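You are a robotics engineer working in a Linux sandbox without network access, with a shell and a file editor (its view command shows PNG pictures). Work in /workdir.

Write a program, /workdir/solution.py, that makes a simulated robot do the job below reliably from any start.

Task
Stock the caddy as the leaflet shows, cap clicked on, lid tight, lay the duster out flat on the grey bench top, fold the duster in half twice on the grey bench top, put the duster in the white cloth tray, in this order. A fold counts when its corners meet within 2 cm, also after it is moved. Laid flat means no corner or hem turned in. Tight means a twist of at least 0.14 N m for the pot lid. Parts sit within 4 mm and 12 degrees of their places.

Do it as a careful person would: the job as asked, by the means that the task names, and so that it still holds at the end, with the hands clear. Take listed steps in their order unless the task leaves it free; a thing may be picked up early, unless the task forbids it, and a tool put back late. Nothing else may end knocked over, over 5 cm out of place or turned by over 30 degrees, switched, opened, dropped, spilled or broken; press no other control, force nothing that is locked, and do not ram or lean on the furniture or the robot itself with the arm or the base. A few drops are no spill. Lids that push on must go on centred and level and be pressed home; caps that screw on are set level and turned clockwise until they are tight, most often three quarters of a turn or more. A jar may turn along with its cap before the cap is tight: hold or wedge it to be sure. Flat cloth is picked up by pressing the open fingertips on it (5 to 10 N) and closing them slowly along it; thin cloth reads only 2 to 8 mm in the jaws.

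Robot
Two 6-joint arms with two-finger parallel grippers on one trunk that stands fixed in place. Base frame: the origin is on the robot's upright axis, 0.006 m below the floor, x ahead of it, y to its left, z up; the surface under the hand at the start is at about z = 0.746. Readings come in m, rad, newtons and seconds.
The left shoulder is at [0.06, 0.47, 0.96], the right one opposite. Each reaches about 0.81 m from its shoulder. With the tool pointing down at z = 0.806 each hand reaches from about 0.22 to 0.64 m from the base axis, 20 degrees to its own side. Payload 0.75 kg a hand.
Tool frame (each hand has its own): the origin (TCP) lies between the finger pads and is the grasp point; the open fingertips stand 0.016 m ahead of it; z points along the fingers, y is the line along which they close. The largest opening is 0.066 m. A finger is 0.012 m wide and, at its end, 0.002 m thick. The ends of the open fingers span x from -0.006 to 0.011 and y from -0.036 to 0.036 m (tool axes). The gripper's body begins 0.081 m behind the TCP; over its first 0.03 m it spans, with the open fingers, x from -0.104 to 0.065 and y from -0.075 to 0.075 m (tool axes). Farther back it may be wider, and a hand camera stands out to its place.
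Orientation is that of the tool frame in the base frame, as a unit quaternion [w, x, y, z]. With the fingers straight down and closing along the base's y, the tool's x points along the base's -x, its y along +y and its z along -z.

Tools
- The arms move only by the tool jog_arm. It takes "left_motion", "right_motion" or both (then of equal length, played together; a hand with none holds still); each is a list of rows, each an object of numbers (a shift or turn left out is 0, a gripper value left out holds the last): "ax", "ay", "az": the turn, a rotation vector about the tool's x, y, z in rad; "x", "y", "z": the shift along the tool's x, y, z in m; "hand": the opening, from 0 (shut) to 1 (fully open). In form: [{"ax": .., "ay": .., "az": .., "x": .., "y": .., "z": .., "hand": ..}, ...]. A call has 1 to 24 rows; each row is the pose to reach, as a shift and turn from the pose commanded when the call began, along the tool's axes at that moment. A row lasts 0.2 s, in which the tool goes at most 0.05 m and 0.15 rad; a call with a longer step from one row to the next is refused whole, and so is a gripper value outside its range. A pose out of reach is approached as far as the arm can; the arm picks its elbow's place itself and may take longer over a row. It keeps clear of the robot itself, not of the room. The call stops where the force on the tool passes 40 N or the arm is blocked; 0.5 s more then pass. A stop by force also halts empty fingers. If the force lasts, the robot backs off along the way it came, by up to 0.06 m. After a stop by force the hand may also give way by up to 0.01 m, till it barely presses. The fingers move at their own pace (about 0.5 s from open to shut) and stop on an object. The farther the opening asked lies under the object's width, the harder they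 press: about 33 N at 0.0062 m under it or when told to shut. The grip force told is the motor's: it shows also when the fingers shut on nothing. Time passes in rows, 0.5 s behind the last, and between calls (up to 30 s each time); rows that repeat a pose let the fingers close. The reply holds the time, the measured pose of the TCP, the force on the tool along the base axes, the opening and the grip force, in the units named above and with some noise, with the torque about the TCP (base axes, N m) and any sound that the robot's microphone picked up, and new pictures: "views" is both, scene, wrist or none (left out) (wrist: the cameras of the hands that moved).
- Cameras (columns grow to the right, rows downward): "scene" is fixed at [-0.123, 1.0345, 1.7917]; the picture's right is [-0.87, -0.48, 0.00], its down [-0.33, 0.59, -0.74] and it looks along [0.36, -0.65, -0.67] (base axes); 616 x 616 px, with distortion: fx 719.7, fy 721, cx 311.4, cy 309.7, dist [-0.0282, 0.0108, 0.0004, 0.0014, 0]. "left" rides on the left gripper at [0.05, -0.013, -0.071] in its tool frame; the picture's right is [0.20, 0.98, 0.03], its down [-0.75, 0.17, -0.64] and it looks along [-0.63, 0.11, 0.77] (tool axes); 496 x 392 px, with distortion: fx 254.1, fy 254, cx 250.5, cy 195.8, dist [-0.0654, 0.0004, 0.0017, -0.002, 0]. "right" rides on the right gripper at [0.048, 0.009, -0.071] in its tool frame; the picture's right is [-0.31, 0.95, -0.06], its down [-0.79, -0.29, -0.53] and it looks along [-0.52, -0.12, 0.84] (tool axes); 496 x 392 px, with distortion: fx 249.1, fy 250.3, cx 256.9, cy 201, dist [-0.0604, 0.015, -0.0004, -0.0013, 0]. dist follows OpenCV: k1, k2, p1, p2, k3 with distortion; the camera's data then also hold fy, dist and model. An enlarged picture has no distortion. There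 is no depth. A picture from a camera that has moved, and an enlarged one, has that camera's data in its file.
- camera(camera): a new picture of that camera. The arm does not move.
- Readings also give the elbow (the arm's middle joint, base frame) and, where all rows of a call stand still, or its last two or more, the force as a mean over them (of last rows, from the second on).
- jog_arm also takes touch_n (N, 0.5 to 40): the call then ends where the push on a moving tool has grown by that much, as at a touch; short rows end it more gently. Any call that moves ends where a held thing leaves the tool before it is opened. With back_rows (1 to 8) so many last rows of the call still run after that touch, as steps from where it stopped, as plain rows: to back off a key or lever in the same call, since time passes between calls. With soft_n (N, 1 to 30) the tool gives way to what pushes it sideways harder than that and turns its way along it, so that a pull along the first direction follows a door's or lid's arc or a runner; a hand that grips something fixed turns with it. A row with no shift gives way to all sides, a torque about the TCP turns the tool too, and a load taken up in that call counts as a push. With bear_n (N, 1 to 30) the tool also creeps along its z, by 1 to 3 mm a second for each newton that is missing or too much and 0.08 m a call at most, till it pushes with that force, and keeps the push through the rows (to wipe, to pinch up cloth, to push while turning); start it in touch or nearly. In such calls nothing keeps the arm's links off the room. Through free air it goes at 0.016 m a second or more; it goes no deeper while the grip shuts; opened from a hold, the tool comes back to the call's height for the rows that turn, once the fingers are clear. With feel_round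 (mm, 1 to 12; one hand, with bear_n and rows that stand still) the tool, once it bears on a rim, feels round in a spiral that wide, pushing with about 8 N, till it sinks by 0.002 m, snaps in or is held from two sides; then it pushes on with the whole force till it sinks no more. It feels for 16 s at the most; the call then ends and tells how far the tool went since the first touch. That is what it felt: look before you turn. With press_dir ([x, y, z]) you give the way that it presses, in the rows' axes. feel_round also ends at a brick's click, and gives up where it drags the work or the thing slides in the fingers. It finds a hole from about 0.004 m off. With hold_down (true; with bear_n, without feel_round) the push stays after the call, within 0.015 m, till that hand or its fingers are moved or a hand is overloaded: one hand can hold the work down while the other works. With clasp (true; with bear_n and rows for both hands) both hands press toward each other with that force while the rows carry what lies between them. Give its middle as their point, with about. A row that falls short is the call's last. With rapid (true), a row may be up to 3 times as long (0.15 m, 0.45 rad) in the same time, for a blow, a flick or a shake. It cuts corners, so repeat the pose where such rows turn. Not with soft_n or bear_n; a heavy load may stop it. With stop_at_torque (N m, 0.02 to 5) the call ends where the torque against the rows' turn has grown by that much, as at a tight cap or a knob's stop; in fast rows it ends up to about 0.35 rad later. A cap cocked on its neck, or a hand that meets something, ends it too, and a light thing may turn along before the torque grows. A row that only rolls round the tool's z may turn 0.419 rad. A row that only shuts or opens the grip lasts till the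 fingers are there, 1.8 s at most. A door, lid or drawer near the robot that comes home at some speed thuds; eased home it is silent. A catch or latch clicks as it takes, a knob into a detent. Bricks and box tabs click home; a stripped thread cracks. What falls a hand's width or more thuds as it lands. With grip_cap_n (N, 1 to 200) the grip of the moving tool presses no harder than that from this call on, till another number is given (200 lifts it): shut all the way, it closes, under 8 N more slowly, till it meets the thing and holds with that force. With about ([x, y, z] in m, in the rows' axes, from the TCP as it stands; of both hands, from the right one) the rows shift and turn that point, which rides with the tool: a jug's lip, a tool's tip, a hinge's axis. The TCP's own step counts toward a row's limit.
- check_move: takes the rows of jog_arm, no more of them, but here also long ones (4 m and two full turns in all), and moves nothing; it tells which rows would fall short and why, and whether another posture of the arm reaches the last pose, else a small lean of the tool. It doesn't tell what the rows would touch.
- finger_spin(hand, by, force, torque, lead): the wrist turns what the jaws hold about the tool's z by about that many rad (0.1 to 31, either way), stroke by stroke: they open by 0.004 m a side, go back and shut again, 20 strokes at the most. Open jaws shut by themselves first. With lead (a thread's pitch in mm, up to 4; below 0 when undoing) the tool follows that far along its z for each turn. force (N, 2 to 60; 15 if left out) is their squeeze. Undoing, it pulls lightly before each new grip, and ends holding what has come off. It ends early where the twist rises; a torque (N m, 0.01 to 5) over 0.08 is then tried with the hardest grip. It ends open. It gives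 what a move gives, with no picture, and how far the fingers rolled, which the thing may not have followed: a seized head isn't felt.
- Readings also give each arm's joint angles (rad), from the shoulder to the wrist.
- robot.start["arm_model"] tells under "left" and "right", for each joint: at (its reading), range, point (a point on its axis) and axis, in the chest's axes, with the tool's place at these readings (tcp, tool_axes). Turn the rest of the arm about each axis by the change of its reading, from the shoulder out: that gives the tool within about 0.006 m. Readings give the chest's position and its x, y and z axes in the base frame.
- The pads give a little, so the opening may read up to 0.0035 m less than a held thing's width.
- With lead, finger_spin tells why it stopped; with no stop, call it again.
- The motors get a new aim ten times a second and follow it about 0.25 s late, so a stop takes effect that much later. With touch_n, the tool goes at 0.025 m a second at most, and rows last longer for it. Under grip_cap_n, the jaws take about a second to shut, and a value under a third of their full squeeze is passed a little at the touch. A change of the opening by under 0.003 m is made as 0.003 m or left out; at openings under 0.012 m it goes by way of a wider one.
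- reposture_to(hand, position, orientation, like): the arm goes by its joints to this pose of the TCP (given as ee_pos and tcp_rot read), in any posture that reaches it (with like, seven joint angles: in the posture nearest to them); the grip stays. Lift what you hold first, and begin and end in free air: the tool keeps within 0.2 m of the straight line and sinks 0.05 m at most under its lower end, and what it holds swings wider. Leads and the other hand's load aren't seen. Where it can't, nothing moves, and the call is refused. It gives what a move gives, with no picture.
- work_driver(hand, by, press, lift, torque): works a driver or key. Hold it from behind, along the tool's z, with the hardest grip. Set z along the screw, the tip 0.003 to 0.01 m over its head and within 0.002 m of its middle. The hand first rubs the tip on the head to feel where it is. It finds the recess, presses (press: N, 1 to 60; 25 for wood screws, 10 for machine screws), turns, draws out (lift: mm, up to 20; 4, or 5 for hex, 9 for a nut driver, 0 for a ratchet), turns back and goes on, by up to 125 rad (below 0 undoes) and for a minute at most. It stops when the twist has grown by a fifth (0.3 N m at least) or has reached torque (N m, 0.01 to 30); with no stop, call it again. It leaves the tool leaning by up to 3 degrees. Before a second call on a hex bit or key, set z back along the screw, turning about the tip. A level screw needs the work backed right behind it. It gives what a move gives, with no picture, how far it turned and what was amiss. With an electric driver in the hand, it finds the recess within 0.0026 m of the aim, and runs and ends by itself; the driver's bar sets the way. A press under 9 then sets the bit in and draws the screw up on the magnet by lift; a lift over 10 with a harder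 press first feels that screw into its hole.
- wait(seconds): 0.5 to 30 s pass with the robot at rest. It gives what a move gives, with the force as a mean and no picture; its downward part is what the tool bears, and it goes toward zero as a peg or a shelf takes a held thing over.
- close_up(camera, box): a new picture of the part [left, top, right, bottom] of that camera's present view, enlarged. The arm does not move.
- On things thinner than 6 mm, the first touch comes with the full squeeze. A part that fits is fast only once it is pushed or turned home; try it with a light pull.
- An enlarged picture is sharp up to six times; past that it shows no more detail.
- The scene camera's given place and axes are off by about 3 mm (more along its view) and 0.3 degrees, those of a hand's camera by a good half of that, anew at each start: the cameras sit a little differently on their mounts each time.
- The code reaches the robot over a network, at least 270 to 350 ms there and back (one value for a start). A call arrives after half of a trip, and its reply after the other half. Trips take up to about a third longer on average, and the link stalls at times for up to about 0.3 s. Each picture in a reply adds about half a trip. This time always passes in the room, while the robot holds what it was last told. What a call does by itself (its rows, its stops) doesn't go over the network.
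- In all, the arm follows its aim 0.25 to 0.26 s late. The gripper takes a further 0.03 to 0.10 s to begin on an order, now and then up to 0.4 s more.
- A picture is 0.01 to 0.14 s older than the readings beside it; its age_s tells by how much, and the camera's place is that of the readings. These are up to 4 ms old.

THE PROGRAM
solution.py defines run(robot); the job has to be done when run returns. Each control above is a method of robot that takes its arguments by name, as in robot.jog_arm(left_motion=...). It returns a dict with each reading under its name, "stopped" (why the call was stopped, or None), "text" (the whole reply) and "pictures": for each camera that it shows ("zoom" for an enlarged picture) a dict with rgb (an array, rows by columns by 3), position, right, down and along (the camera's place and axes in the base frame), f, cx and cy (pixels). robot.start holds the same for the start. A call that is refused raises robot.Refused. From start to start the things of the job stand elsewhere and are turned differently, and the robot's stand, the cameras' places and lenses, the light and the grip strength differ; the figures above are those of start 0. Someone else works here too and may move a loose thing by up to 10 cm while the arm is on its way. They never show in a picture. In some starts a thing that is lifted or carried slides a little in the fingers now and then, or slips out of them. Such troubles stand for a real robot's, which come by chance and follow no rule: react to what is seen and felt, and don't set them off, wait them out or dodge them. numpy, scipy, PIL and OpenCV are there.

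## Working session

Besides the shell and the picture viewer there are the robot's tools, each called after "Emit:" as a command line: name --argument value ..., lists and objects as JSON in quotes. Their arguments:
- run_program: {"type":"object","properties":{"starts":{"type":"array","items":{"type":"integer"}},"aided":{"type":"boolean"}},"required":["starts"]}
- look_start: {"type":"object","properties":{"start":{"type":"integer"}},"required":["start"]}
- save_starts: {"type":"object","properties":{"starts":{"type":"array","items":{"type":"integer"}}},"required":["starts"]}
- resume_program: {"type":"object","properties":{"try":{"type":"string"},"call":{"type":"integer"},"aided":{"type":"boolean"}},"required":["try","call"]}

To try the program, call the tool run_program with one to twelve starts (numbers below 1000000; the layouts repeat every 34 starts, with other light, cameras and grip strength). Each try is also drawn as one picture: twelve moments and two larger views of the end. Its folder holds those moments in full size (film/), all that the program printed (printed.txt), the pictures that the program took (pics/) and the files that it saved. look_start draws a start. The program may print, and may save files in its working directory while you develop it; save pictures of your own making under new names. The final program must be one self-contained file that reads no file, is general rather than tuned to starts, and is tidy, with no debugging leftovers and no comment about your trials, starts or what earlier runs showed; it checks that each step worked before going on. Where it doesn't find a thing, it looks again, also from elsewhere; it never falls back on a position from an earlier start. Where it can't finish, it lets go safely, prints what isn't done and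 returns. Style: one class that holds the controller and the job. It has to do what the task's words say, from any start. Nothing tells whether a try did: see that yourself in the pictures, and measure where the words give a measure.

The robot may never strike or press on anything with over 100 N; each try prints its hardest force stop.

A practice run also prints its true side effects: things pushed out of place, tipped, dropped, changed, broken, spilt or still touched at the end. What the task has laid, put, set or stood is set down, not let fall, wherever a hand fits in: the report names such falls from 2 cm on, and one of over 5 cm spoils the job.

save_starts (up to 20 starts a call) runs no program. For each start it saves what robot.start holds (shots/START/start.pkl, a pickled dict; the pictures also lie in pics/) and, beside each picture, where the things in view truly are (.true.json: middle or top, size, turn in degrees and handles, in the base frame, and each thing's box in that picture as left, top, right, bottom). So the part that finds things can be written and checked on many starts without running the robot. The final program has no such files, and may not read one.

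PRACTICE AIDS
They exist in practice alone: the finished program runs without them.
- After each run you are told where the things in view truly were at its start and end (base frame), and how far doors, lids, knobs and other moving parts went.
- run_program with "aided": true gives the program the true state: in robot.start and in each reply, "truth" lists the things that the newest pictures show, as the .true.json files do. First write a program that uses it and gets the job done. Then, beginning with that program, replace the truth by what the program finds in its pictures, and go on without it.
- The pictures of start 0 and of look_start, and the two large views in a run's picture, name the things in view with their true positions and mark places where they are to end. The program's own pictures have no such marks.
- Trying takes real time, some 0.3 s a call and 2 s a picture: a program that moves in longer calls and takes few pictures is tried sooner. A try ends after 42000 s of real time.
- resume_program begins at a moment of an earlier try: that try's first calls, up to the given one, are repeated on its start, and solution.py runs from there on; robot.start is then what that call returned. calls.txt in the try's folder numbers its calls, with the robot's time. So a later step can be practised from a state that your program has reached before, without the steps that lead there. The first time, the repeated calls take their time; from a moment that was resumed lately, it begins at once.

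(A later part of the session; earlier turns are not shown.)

```bash
cd /workdir && python - <<'E'
from dev.ed import *
sub('src/60_stock.py','''        grips += [(1.2 + 100 * ahead, grip_of(min(GRIP_AT[name] + 0.007, HEIGHT[name] - 0.002), lean, ahead))
                  for ahead in (0.003, 0.006) for lean in (0.85, 0.92, 1.0)]''','''        grips += [(1.2 + 100 * ahead, grip_of(min(GRIP_AT[name] + 0.007, HEIGHT[name] - 0.5 * ahead), lean, ahead))
                  for ahead in (0.003, 0.006, 0.012, 0.016) for lean in (0.85, 0.92, 0.98)]''')
sub('src/60_stock.py','''        place = self.place[name][:3, 3]
        self.drag(name, 0.04 * unit(flat(SHOULDER[self.nearer_hand(place)] - place)))
''','''        self.lost[name] = self.place.pop(name)[:3, 3]
        raise RuntimeError(f"the {name} is out of reach")
''')
sub('src/60_stock.py','''        """Draw a low thing that can't be taken along the bench, with the fingertips on its top."""
        corners = self.extent(name)
        top = corners.mean(0) + (RADIUS[name] * UP if name in BARS else HEIGHT[name] / 2 * UP + 0.004 * unit(way))
''','''        """Draw a bar that can't be taken along the bench, with the fingertips on its top."""
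        top = self.extent(name).mean(0) + RADIUS[name] * UP
''')
sub('src/20_vision.py','''    eye, scores = carry(inverse(frames[0]), view["eye"]), [np.zeros((len(frames), 1))]''','''    eye, scores = carry(inverse(frames[0]), view["eye"]), [np.zeros((len(frames), 1))]
    shown = [np.ones((len(frames), 1))]''')
sub('src/20_vision.py','''        scores.append(score * in_picture(view, inner) * in_picture(view, outer))
    return np.hstack(scores).mean(1)''','''        shown.append(in_picture(view, inner) & in_picture(view, outer))
        scores.append(score * shown[-1])
    return np.hstack(scores).mean(1) / max(np.hstack(shown)[0].mean(), 0.7)''')
sub('src/50_find.py','''            guesses = [frame for view in views for score, frame in lying_poses(view, name, centre, 0.14) if score > 0.2]
''','''            guesses = [frame for view in views for score, frame in lying_poses(view, name, centre, 0.14)
                       if score > 0.2 and not self.lines_tray(name, frame)]
''')
sub('src/50_find.py','''    def find_bars(self''','''    def lines_tray(self, name, frame):
        """Whether a stone at this pose would only be the shadow along the tray."""
        return name == "stone" and "tray" in self.place and np.abs(
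            distance_to("tray", self.place["tray"], carry(frame, [0.02 * UP, 0.08 * UP]))).max() < 0.018

    def find_bars(self''')
sub('src/50_find.py','''self.hover(hand, centre, 0.31, yaw''','''self.hover(hand, centre, 0.32 + 0.02 * (self.mishaps % 3), yaw''')
E
cat dev/ed.py; python build.py - && cat > tmp/r11.py <<'E'
from dev.util import *
j=state('028_start11','tight');V=views('028_start11');vs=[load(V[k]) for k in (284,286)]
centre=j.place['rest'][:3,3]+.014*UP
for name in BARS:
    for v in vs:
        for s,f in lying_poses(v,name,centre,.14):
            s2,f2=polish(vs,outline_of(name),f,[0.06, 0.06, 0.1, 0.003, 0.006, 0.003],.05*UP);print(name,round(s,2),round(s2,2),carry(f2,.05*UP)*1000,j.lines_tray(name,f))
E
python tmp/r11.py
```

```text
def sub(f,a,b,n=1):
    f='/workdir/src/'+f if '/' not in f else f
    s=open(f).read();assert a in s,(f,a);open(f,'w').write(s.replace(a,b,n))
def put(f,name,text):
    """replace the function or method `name` by text"""
    import re
    f='/workdir/src/'+f if '/' not in f else f
    s=open(f).read();m=re.search(r'^( *)(@staticmethod\n *)?def '+name+r'\(',s,re.M);assert m,(f,name)
    e=re.compile(r'\n+(?= {0,%d}\S)'%len(m[1])).search(s,m.end())
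    open(f,'w').write(s[:m.start()]+text.strip('\n')+(s[e.start():] if e else '\n'))
brush 0.83 0.51 [ 348.98 -282.33  762.98] False
brush 0.14 0.28 [ 347.72 -289.72  764.29] False
brush 0.07 0.17 [ 348.34 -288.74  763.82] False
brush 0.04 0.18 [ 353.95 -244.37  763.91] False
brush 0.84 0.51 [ 349.   -282.33  762.8 ] False
brush 0.07 0.2 [ 355.48 -261.33  752.49] False
brush 0.05 0.2 [ 350.32 -273.72  763.96] False
brush 0.03 0.06 [ 342.52 -284.21  755.36] False
rod 0.67 0.72 [ 290.02 -302.86  760.93] False
rod 0.24 0.57 [ 289.79 -291.45  761.25] False
rod 0.11 0.27 [ 342.56 -282.91  760.98] False
rod 0.1 0.26 [ 336.99 -288.93  757.66] False
rod 0.67 0.72 [ 290.08 -312.12  760.28] False
rod 0.12 0.34 [ 292.74 -285.38  751.99] False
rod 0.09 0.22 [ 298.95 -246.38  757.59] False
rod 0.08 0.24 [ 316.27 -236.35  759.46] False
stone 0.69 0.58 [ 237.99 -300.36  758.59] False
stone 0.69 0.36 [ 438.6  -195.61  764.68] False
stone 0.68 0.48 [ 431.8  -328.33  751.87] True
stone 0.62 0.27 [ 225.15 -333.85  756.25] False
stone 0.69 0.42 [ 422.05 -342.8   752.83] True
stone 0.65 0.33 [ 278.23 -137.65  761.07] False
stone 0.61 0.48 [ 432.06 -328.49  751.48] True
stone 0.61 0.27 [ 204.35 -300.18  769.41] False
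```

```bash
cd /workdir && ls runs | tr '\n' ' ' | cut -c1-900; echo; cat runs/014_start8/notes.txt | cut -c1-220 | head -40; python - <<'E'
from dev.util import *
V=views('014_start8');print({k:v[1]['args']['camera'] for k,v in V.items()})
mont([v[0] for k,v in V.items()],'tmp/o.png',5,320)
E
```

```text
003_start3 004_start4 005_start1 005_start7 006_start3 007_start3 008_start29 008_start31 008_start8 009_start8 010_start8 011_start8 012_start8 013_start8 014_start8 015_start1 015_start18 015_start3 016_start1 017_start1 018_start1 019_start1 020_start1 021_start1 022_start1 023_start18 023_start2 023_start9 024_start12 024_start15 024_start2 024_start21 024_start29 024_start9 025_start12 026_start0 026_start10 026_start11 026_start12 026_start15 026_start2 026_start5 026_start6 027_start11 027_start13 027_start14 027_start15 027_start16 027_start2 027_start5 027_start6 028_start11 028_start14 028_start15 028_start16 028_start17 028_start19 028_start20 028_start9 

[152 305.9] start [[271, 121, 1], [304, -226, 1], [569, -205, 11], [533, 137, 11]] 0.97 0.011 [0.0305, 0.0295] 2 {}
[155 312.7] pressed left [0.5 0.6 6.9] [ 1.08 -1.11  2.07] lean 0.0
[155 312.7] pressed right [-1.9 -1.9  6.4] [3.02 3.9  1.82] lean 0.0
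[157 322.7] grab left 0.0019 [0.1 1.5 6.9] [2.16 0.04 1.9 ]
[158 322.7] grab right 0.0019 [ 0.9 -0.2  6.9] [6.28 5.5  1.83]
[161 326.5] hang [[395, 137, 21], [430, -217, 19], [442, -217, 23], [408, 127, 26]] 0.08 0.155 [0.0019, 0.0019] 66 {}
[170 342.8] fold1 [[454, 144, 3], [491, -209, 1], [488, -210, 13], [453, 132, 13]] 0.5 0.013 [0.0202, 0.0202] 112 {}
[170 342.8] MARK fold1 real 112 cpu 1
[173 349.7] pressed right [-5.  -5.2  5.5] [1.06 2.61 2.51] lean 0.0
[175 358.8] grab right 0.0029 [-2.1 -2.4  5.8] [3.73 5.37 2.52]
[178 362.6] hang [[430, -25, 12], [430, -48, 11], [444, -61, 29], [426, -20, 28]] 0.08 0.218 [0.0202, 0.0029] 178 {}
[186 379.2] fold2 [[436, 42, 4], [429, 40, 1], [440, 11, 1], [427, 31, 15]] 0.26 0.026 [0.0202, 0.0197] 257 {}
[186 379.2] MARK fold2 real 257 cpu 1
{152: 'scene', 158: 'left', 159: 'right', 161: 'scene', 165: 'left', 166: 'right', 170: 'scene', 176: 'right', 178: 'scene', 182: 'right', 186: 'scene'}
```

View /workdir/tmp/o.png

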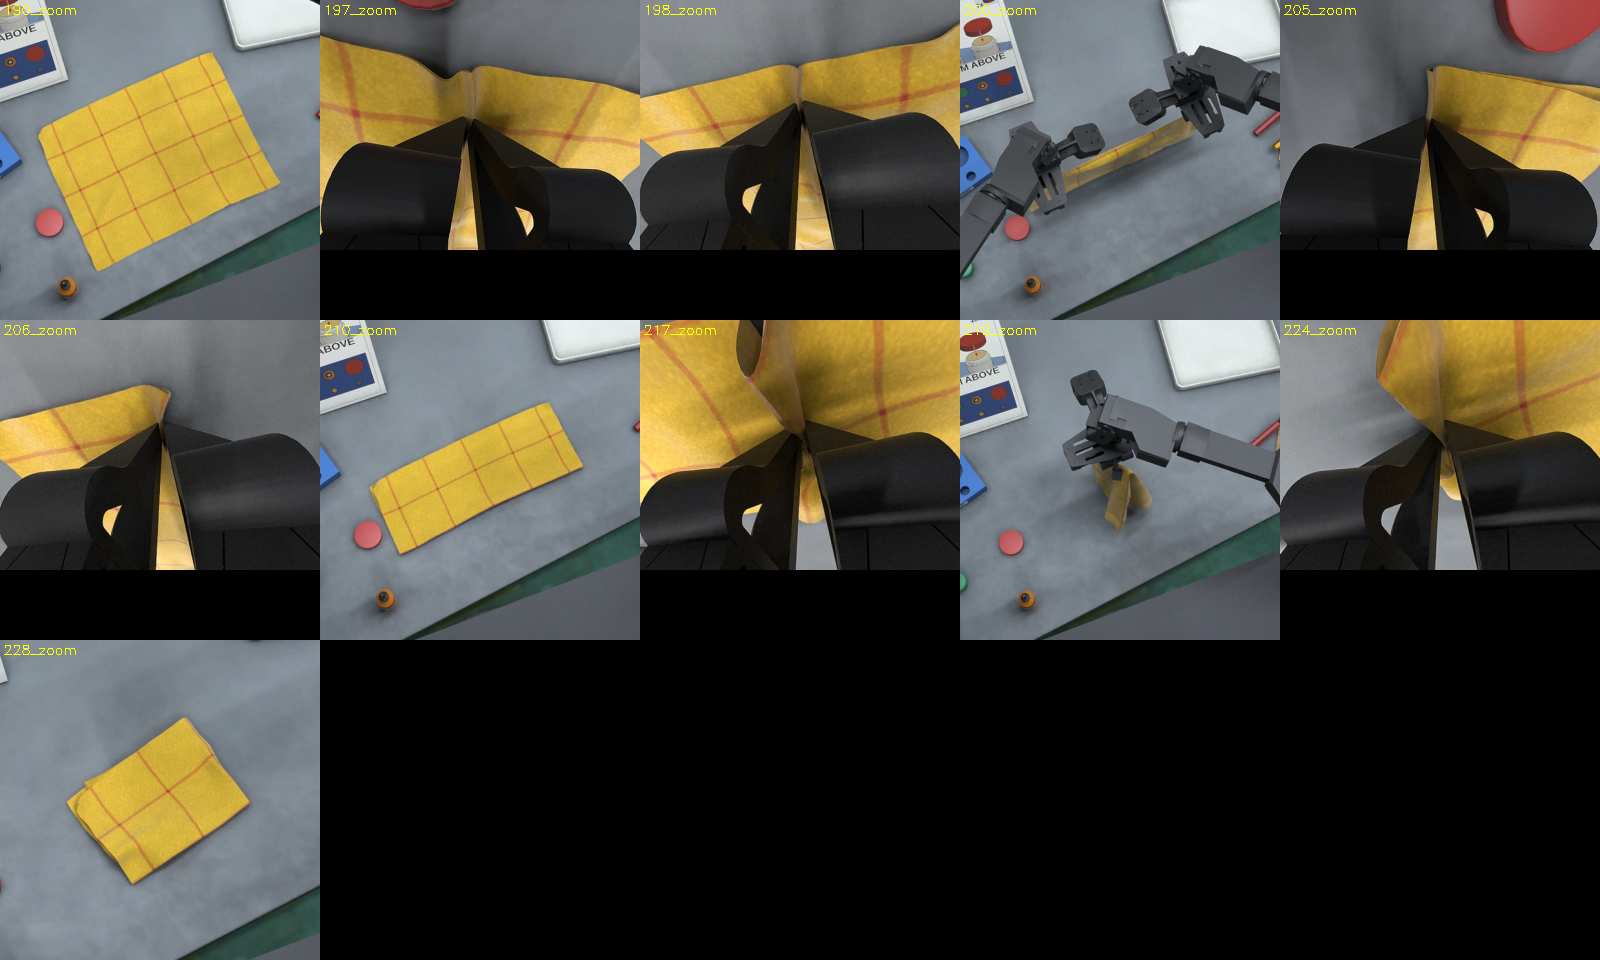

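```bash
cd /workdir && cat > tmp/lay.py <<'E'
from dev.util import *
def layout(s):
    D={}
    for g in glob.glob(f'/workdir/shots/{s}/pics/*.true.json'):
        U=json.load(open(g));U=U if isinstance(U,list) else U.get('things');D.update({t['name']:t for t in U})
    class R: start=pickle.load(open(f'/workdir/shots/{s}/start.pkl','rb'))
    j=Dev(R);j.note=lambda *a:0;j.D=D;j.level=D['care caddy']['centre'][2]-.015 if 'care caddy' in D else .74
    for n,t in (('caddy','care caddy'),('tray','cloth tray'),('tray','white cloth tray'),('rest','tool rest'),('leaflet','leaflet'),('duster','duster'),('bench','grey bench top')):
        if t in D and n not in j.place:
            p=np.array(D[t]['centre'] if 'centre' in D[t] else D[t]['top'],float);p[2]=j.level;Q=about_z(np.radians(D[t].get('yaw',0)))
            if n=='leaflet':p=p-Q@[0,.085,0]
            j.place[n]=pose(Q,p)
    if 'rest' not in j.place: j.place['rest']=pose(np.eye(3),flat(D['brass rod']['centre'])+j.level*UP)
    j.bench=j.place.pop('bench',None);j.seated=list(SEATS)
    if 'caddy' in j.place: j.move_caddy(j.place['caddy'])
    return j
def plot(j,extra=(),S=300):
    im=np.full((int(.85*S),int(1.3*S),3),60,np.uint8);P=lambda p:np.round(np.c_[(.65-p[:,1])*S,(.9-p[:,0])*S]).astype(np.int32)
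    if j.bench is not None: cv2.fillPoly(im,[P(carry(j.bench,box_corners((*BENCH_SIZE,0)))[:4])],(150,150,150))
    for n,c in (('caddy',(200,80,0)),('tray',(255,255,255)),('rest',(80,130,190)),('leaflet',(200,220,220))):
        if n in j.place: cv2.fillPoly(im,[P(j.extent(n)[:4])],c)
    if 'duster' in j.place: cv2.circle(im,tuple(P(j.place['duster'][None,:3,3])[0].tolist()),int(.1*S),(0,200,230),1)
    for h in HANDS: cv2.circle(im,tuple(P(SHOULDER[h][None])[0].tolist()),int(.7*S),(0,0,0),1)
    for e in extra: cv2.polylines(im,[P(np.array(e))],True,(0,0,255),1)
    return im
if __name__=='__main__':
    ims=[]
    for s in range(34):
        j=layout(s)
        if s==0:print(list(j.D),j.D.get('grey bench top'))
        im=plot(j,S=230);cv2.putText(im,str(s),(3,14),0,.5,(0,255,255));ims.append(im)
    mont(ims,'tmp/o.png',6)
E
python tmp/lay.py
```

```text
['care caddy', 'spray can', 'grease pot', 'oil bottle', 'wire brush', 'brass rod', 'polishing stone', 'can cap', 'pot lid', 'duster', 'grey bench top', 'white cloth tray', 'tool rest', 'cloth tray'] {'name': 'grey bench top', 'top': [0.581, -0.058, 0.746], 'size': [1.18, 0.68], 'yaw': -87.0}
```

View /workdir/tmp/o.png

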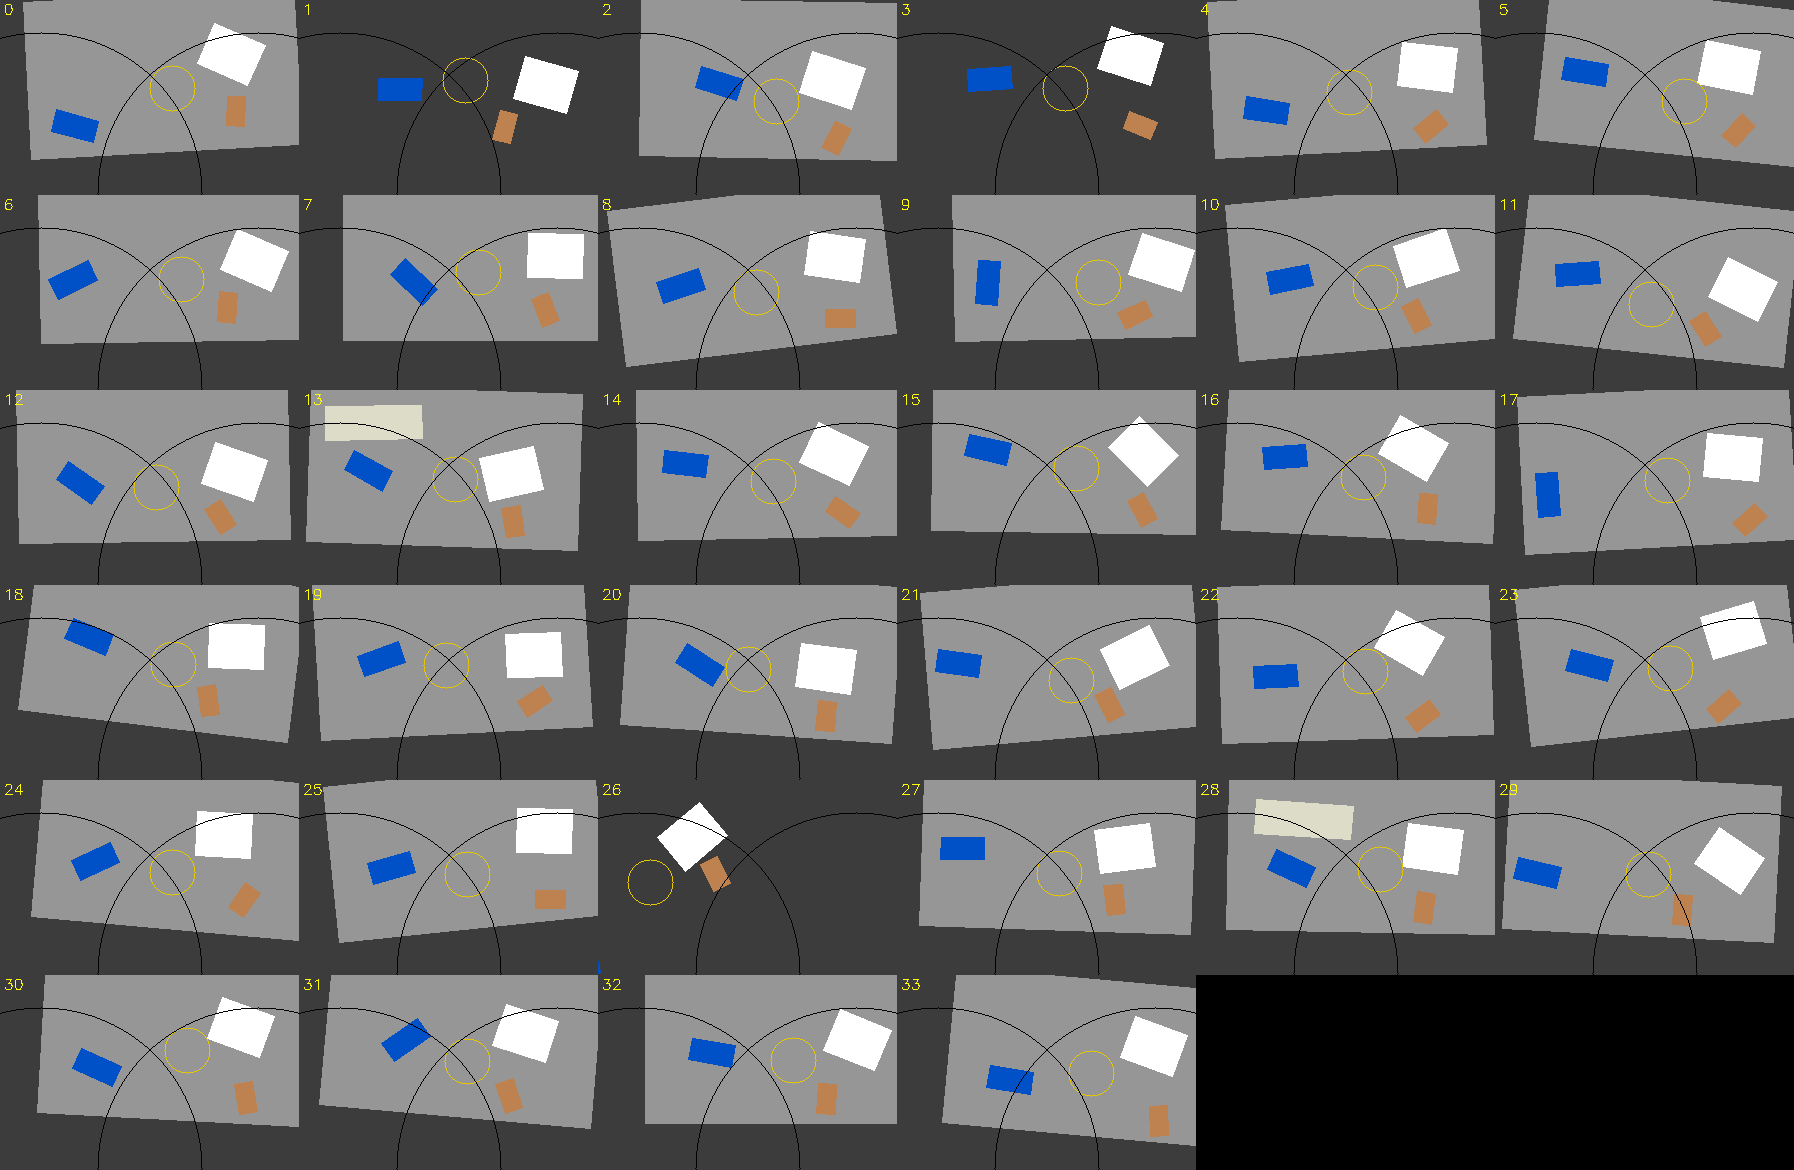

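```bash
cd /workdir && cat > tmp/lay2.py <<'E'
from dev.util import *
from lay import *
SIZE=np.array([.35,.26,0])
def site(j,yaws):
    spots=level_grid(np.array([.44,-.04,j.level]),.22,.01).reshape(-1,3)
    C=box_corners(SIZE)[:4];rim=np.vstack([np.linspace(C[i-1],C[i],10,endpoint=False) for i in range(4)]+[.5*C,[0*UP]])
    best=(-9,)
    for yaw in yaws:
        R=about_z(yaw+np.pi/2);P=spots[:,None]+rim@R.T;F=P.reshape(-1,3)
        g={n:distance_to(n,j.place[n],F+.003*UP).reshape(P.shape[:2]).min(1) for n in ('caddy','tray','rest')};g['bench']=j.bench_margin(P).min(1)+.01
        room=np.min(list(g.values()),0)
        K=spots[:,None]+(C*[.83,.8,0])@R.T
        reach=np.maximum(length(flat(K[:,:2]-SHOULDER['left'])).max(1),length(flat(K[:,2:]-SHOULDER['right'])).max(1))
        s=np.minimum(room,.05)+.05*sum(np.minimum(v,.1) for v in g.values())-.3*np.maximum(reach-.6,0)-2*np.maximum(reach-.68,0)-.01*abs(yaw)
        i=s.argmax()
        if s[i]>best[0]:best=(s[i],pose(R,spots[i]),round(yaw,2),{k:round(float(v[i]),3) for k,v in g.items()},round(reach[i],3))
    return best
ims=[]
for s in range(34):
    if s==26:continue
    j=layout(s)
    if j.bench is None: j.bench=pose(about_z(-np.pi/2),[.58,-.05,j.level])
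    b=site(j,np.arange(-.7,.71,.1));print(s,b[1][:2,3],*b[2:])
    if min(b[3].values())<.04: im=plot(j,[carry(b[1],box_corners(SIZE)[:4])],S=230);cv2.putText(im,str(s),(3,14),0,.5,(0,255,255));ims.append(im)
mont(ims,'tmp/o.png',4)
E
python tmp/lay2.py | sed "s/'//g"
```

```text
0 [ 0.43 -0.04] -0.0 {caddy: 0.087, tray: 0.058, rest: 0.118, bench: 0.051} 0.598
1 [ 0.41 -0.06] -0.0 {caddy: 0.002, tray: 0.046, rest: -0.001, bench: 0.04} 0.595
2 [0.35 0.08] -0.0 {caddy: -0.005, tray: 0.13, rest: 0.227, bench: -0.003} 0.565
3 [ 0.42 -0.07] -0.0 {caddy: 0.045, tray: 0.046, rest: 0.086, bench: 0.05} 0.609
4 [0.46 0.  ] -0.0 {caddy: 0.07, tray: 0.05, rest: 0.12, bench: 0.079} 0.6
5 [ 0.41 -0.02] -0.1 {caddy: 0.028, tray: 0.028, rest: 0.148, bench: 0.034} 0.588
6 [0.46 0.  ] -0.0 {caddy: 0.052, tray: 0.131, rest: 0.118, bench: 0.064} 0.6
7 [ 0.45 -0.15] 0.1 {caddy: 0.023, tray: 0.025, rest: 0.034, bench: 0.033} 0.668
8 [ 0.42 -0.04] 0.1 {caddy: 0.045, tray: 0.044, rest: 0.11, bench: 0.059} 0.572
9 [ 0.46 -0.02] -0.0 {caddy: 0.05, tray: 0.16, rest: 0.113, bench: 0.054} 0.611
10 [0.37 0.  ] 0.1 {caddy: 0.016, tray: 0.092, rest: 0.07, bench: 0.017} 0.544
11 [0.43 0.  ] -0.2 {caddy: 0.033, tray: 0.089, rest: 0.033, bench: 0.066} 0.61
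12 [ 0.45 -0.01] -0.0 {caddy: 0.034, tray: 0.039, rest: 0.054, bench: 0.074} 0.597
13 [0.39 0.05] -0.0 {caddy: 0.029, tray: 0.028, rest: 0.105, bench: 0.03} 0.573
14 [ 0.43 -0.03] -0.0 {caddy: 0.035, tray: 0.034, rest: 0.13, bench: 0.038} 0.592
15 [ 0.47 -0.06] -0.0 {caddy: 0.053, tray: 0.058, rest: 0.114, bench: 0.054} 0.642
16 [ 0.43 -0.03] -0.0 {caddy: 0.024, tray: 0.026, rest: 0.106, bench: 0.025} 0.592
17 [0.45 0.01] -0.0 {caddy: 0.182, tray: 0.091, rest: 0.216, bench: 0.096} 0.597
18 [0.45 0.  ] -0.1 {caddy: 0.03, tray: 0.066, rest: 0.03, bench: 0.026} 0.609
19 [ 0.44 -0.03] -0.0 {caddy: 0.044, tray: 0.045, rest: 0.093, bench: 0.045} 0.6
20 [ 0.4  -0.03] -0.1 {caddy: -0.013, tray: -0.005, rest: 0.098, bench: 0.01} 0.586
21 [0.44 0.03] -0.0 {caddy: 0.082, tray: 0.1, rest: 0.064, bench: 0.068} 0.6
22 [ 0.41 -0.01] -0.0 {caddy: 0.044, tray: 0.047, rest: 0.073, bench: 0.042} 0.564
23 [ 0.42 -0.06] 0.1 {caddy: 0.02, tray: 0.077, rest: 0.026, bench: 0.029} 0.585
24 [ 0.42 -0.07] -0.1 {caddy: 0.037, tray: 0.036, rest: 0.101, bench: 0.031} 0.627
25 [ 0.43 -0.08] 0.1 {caddy: 0.043, tray: 0.054, rest: 0.11, bench: 0.045} 0.606
27 [0.44 0.03] -0.0 {caddy: 0.067, tray: 0.077, rest: 0.102, bench: 0.051} 0.6
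28 [ 0.4  -0.05] -0.1 {caddy: 0.017, tray: 0.018, rest: 0.077, bench: 0.015} 0.599
29 [0.45 0.1 ] -0.3 {caddy: 0.092, tray: 0.112, rest: 0.057, bench: 0.05} 0.6
30 [ 0.45 -0.09] -0.0 {caddy: 0.039, tray: 0.038, rest: 0.102, bench: 0.037} 0.645
31 [ 0.43 -0.02] -0.1 {caddy: 0.011, tray: 0.044, rest: 0.013, bench: 0.01} 0.604
32 [ 0.39 -0.11] -0.0 {caddy: 0.004, tray: 0.07, rest: 0.015, bench: 0.004} 0.614
33 [ 0.38 -0.15] -0.0 {caddy: 0.034, tray: 0.028, rest: 0.119, bench: 0.029} 0.637
```

View /workdir/tmp/o.png

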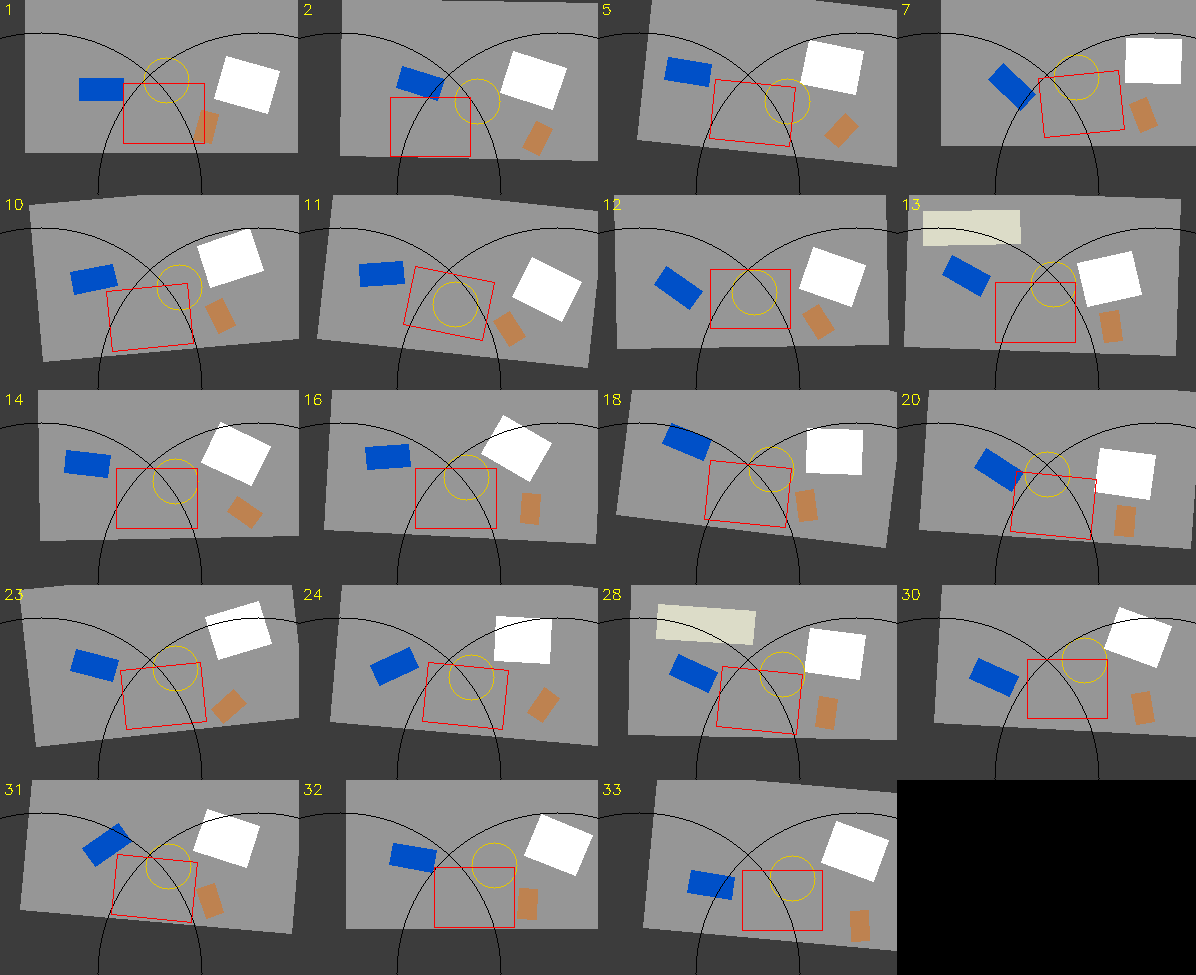

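```bash
cd /workdir && cat > tmp/h1.py <<'E'
from dev.util import *
ims=[]
for r in sorted(glob.glob('runs/02[678]_*')):
    r=r[5:];V=views(r);log=pickle.load(open(f'runs/{r}/log.pkl','rb'))
    ds=[t for l in log[:60] for t in l['reply'].get('truth',[]) if t['name']=='duster']
    if not ds: continue
    d=ds[0];c=np.array(d['centre']);best=(0,None)
    for k,(f,l) in V.items():
        if l['args']['camera']=='scene':continue
        p=json.load(open(f[:-3]+'json'));s=carry(inverse(l['frame']),c+box_corners((.16,.16,0))[:4]);px=s[:,:2]/s[:,2:]*p['f']+[p['cx'],p['cy']]
        if (s[:,2]>0).all() and (px>0).all() and (px<[496,392]).all():
            v=load(V[k]);g=level_grid(c,.1,.005);sc=sample(tint(v,'cloth'),project(v,g)).mean()*unit(v['eye']-c)[2]**2
            if sc>best[0]:best=(sc,v)
    if best[0]<.3: continue
    v=best[1];im=topdown(v,c,.16,.001)
    for i,p in enumerate(d['own_corners']):
        q=on_level(v,project(v,np.array(p)),c[2]);u=(int(160-(q[1]-c[1])*1000),int(160-(q[0]-c[0])*1000));cv2.circle(im,u,3,(255,0,0),-1);cv2.putText(im,str(i),u,0,.5,(255,0,0))
    cv2.putText(im,r,(3,14),0,.5,(255,255,255));ims.append(im)
mont(ims[:15],'tmp/o.png',5)
E
python tmp/h1.py
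```

```text
(no output)
```

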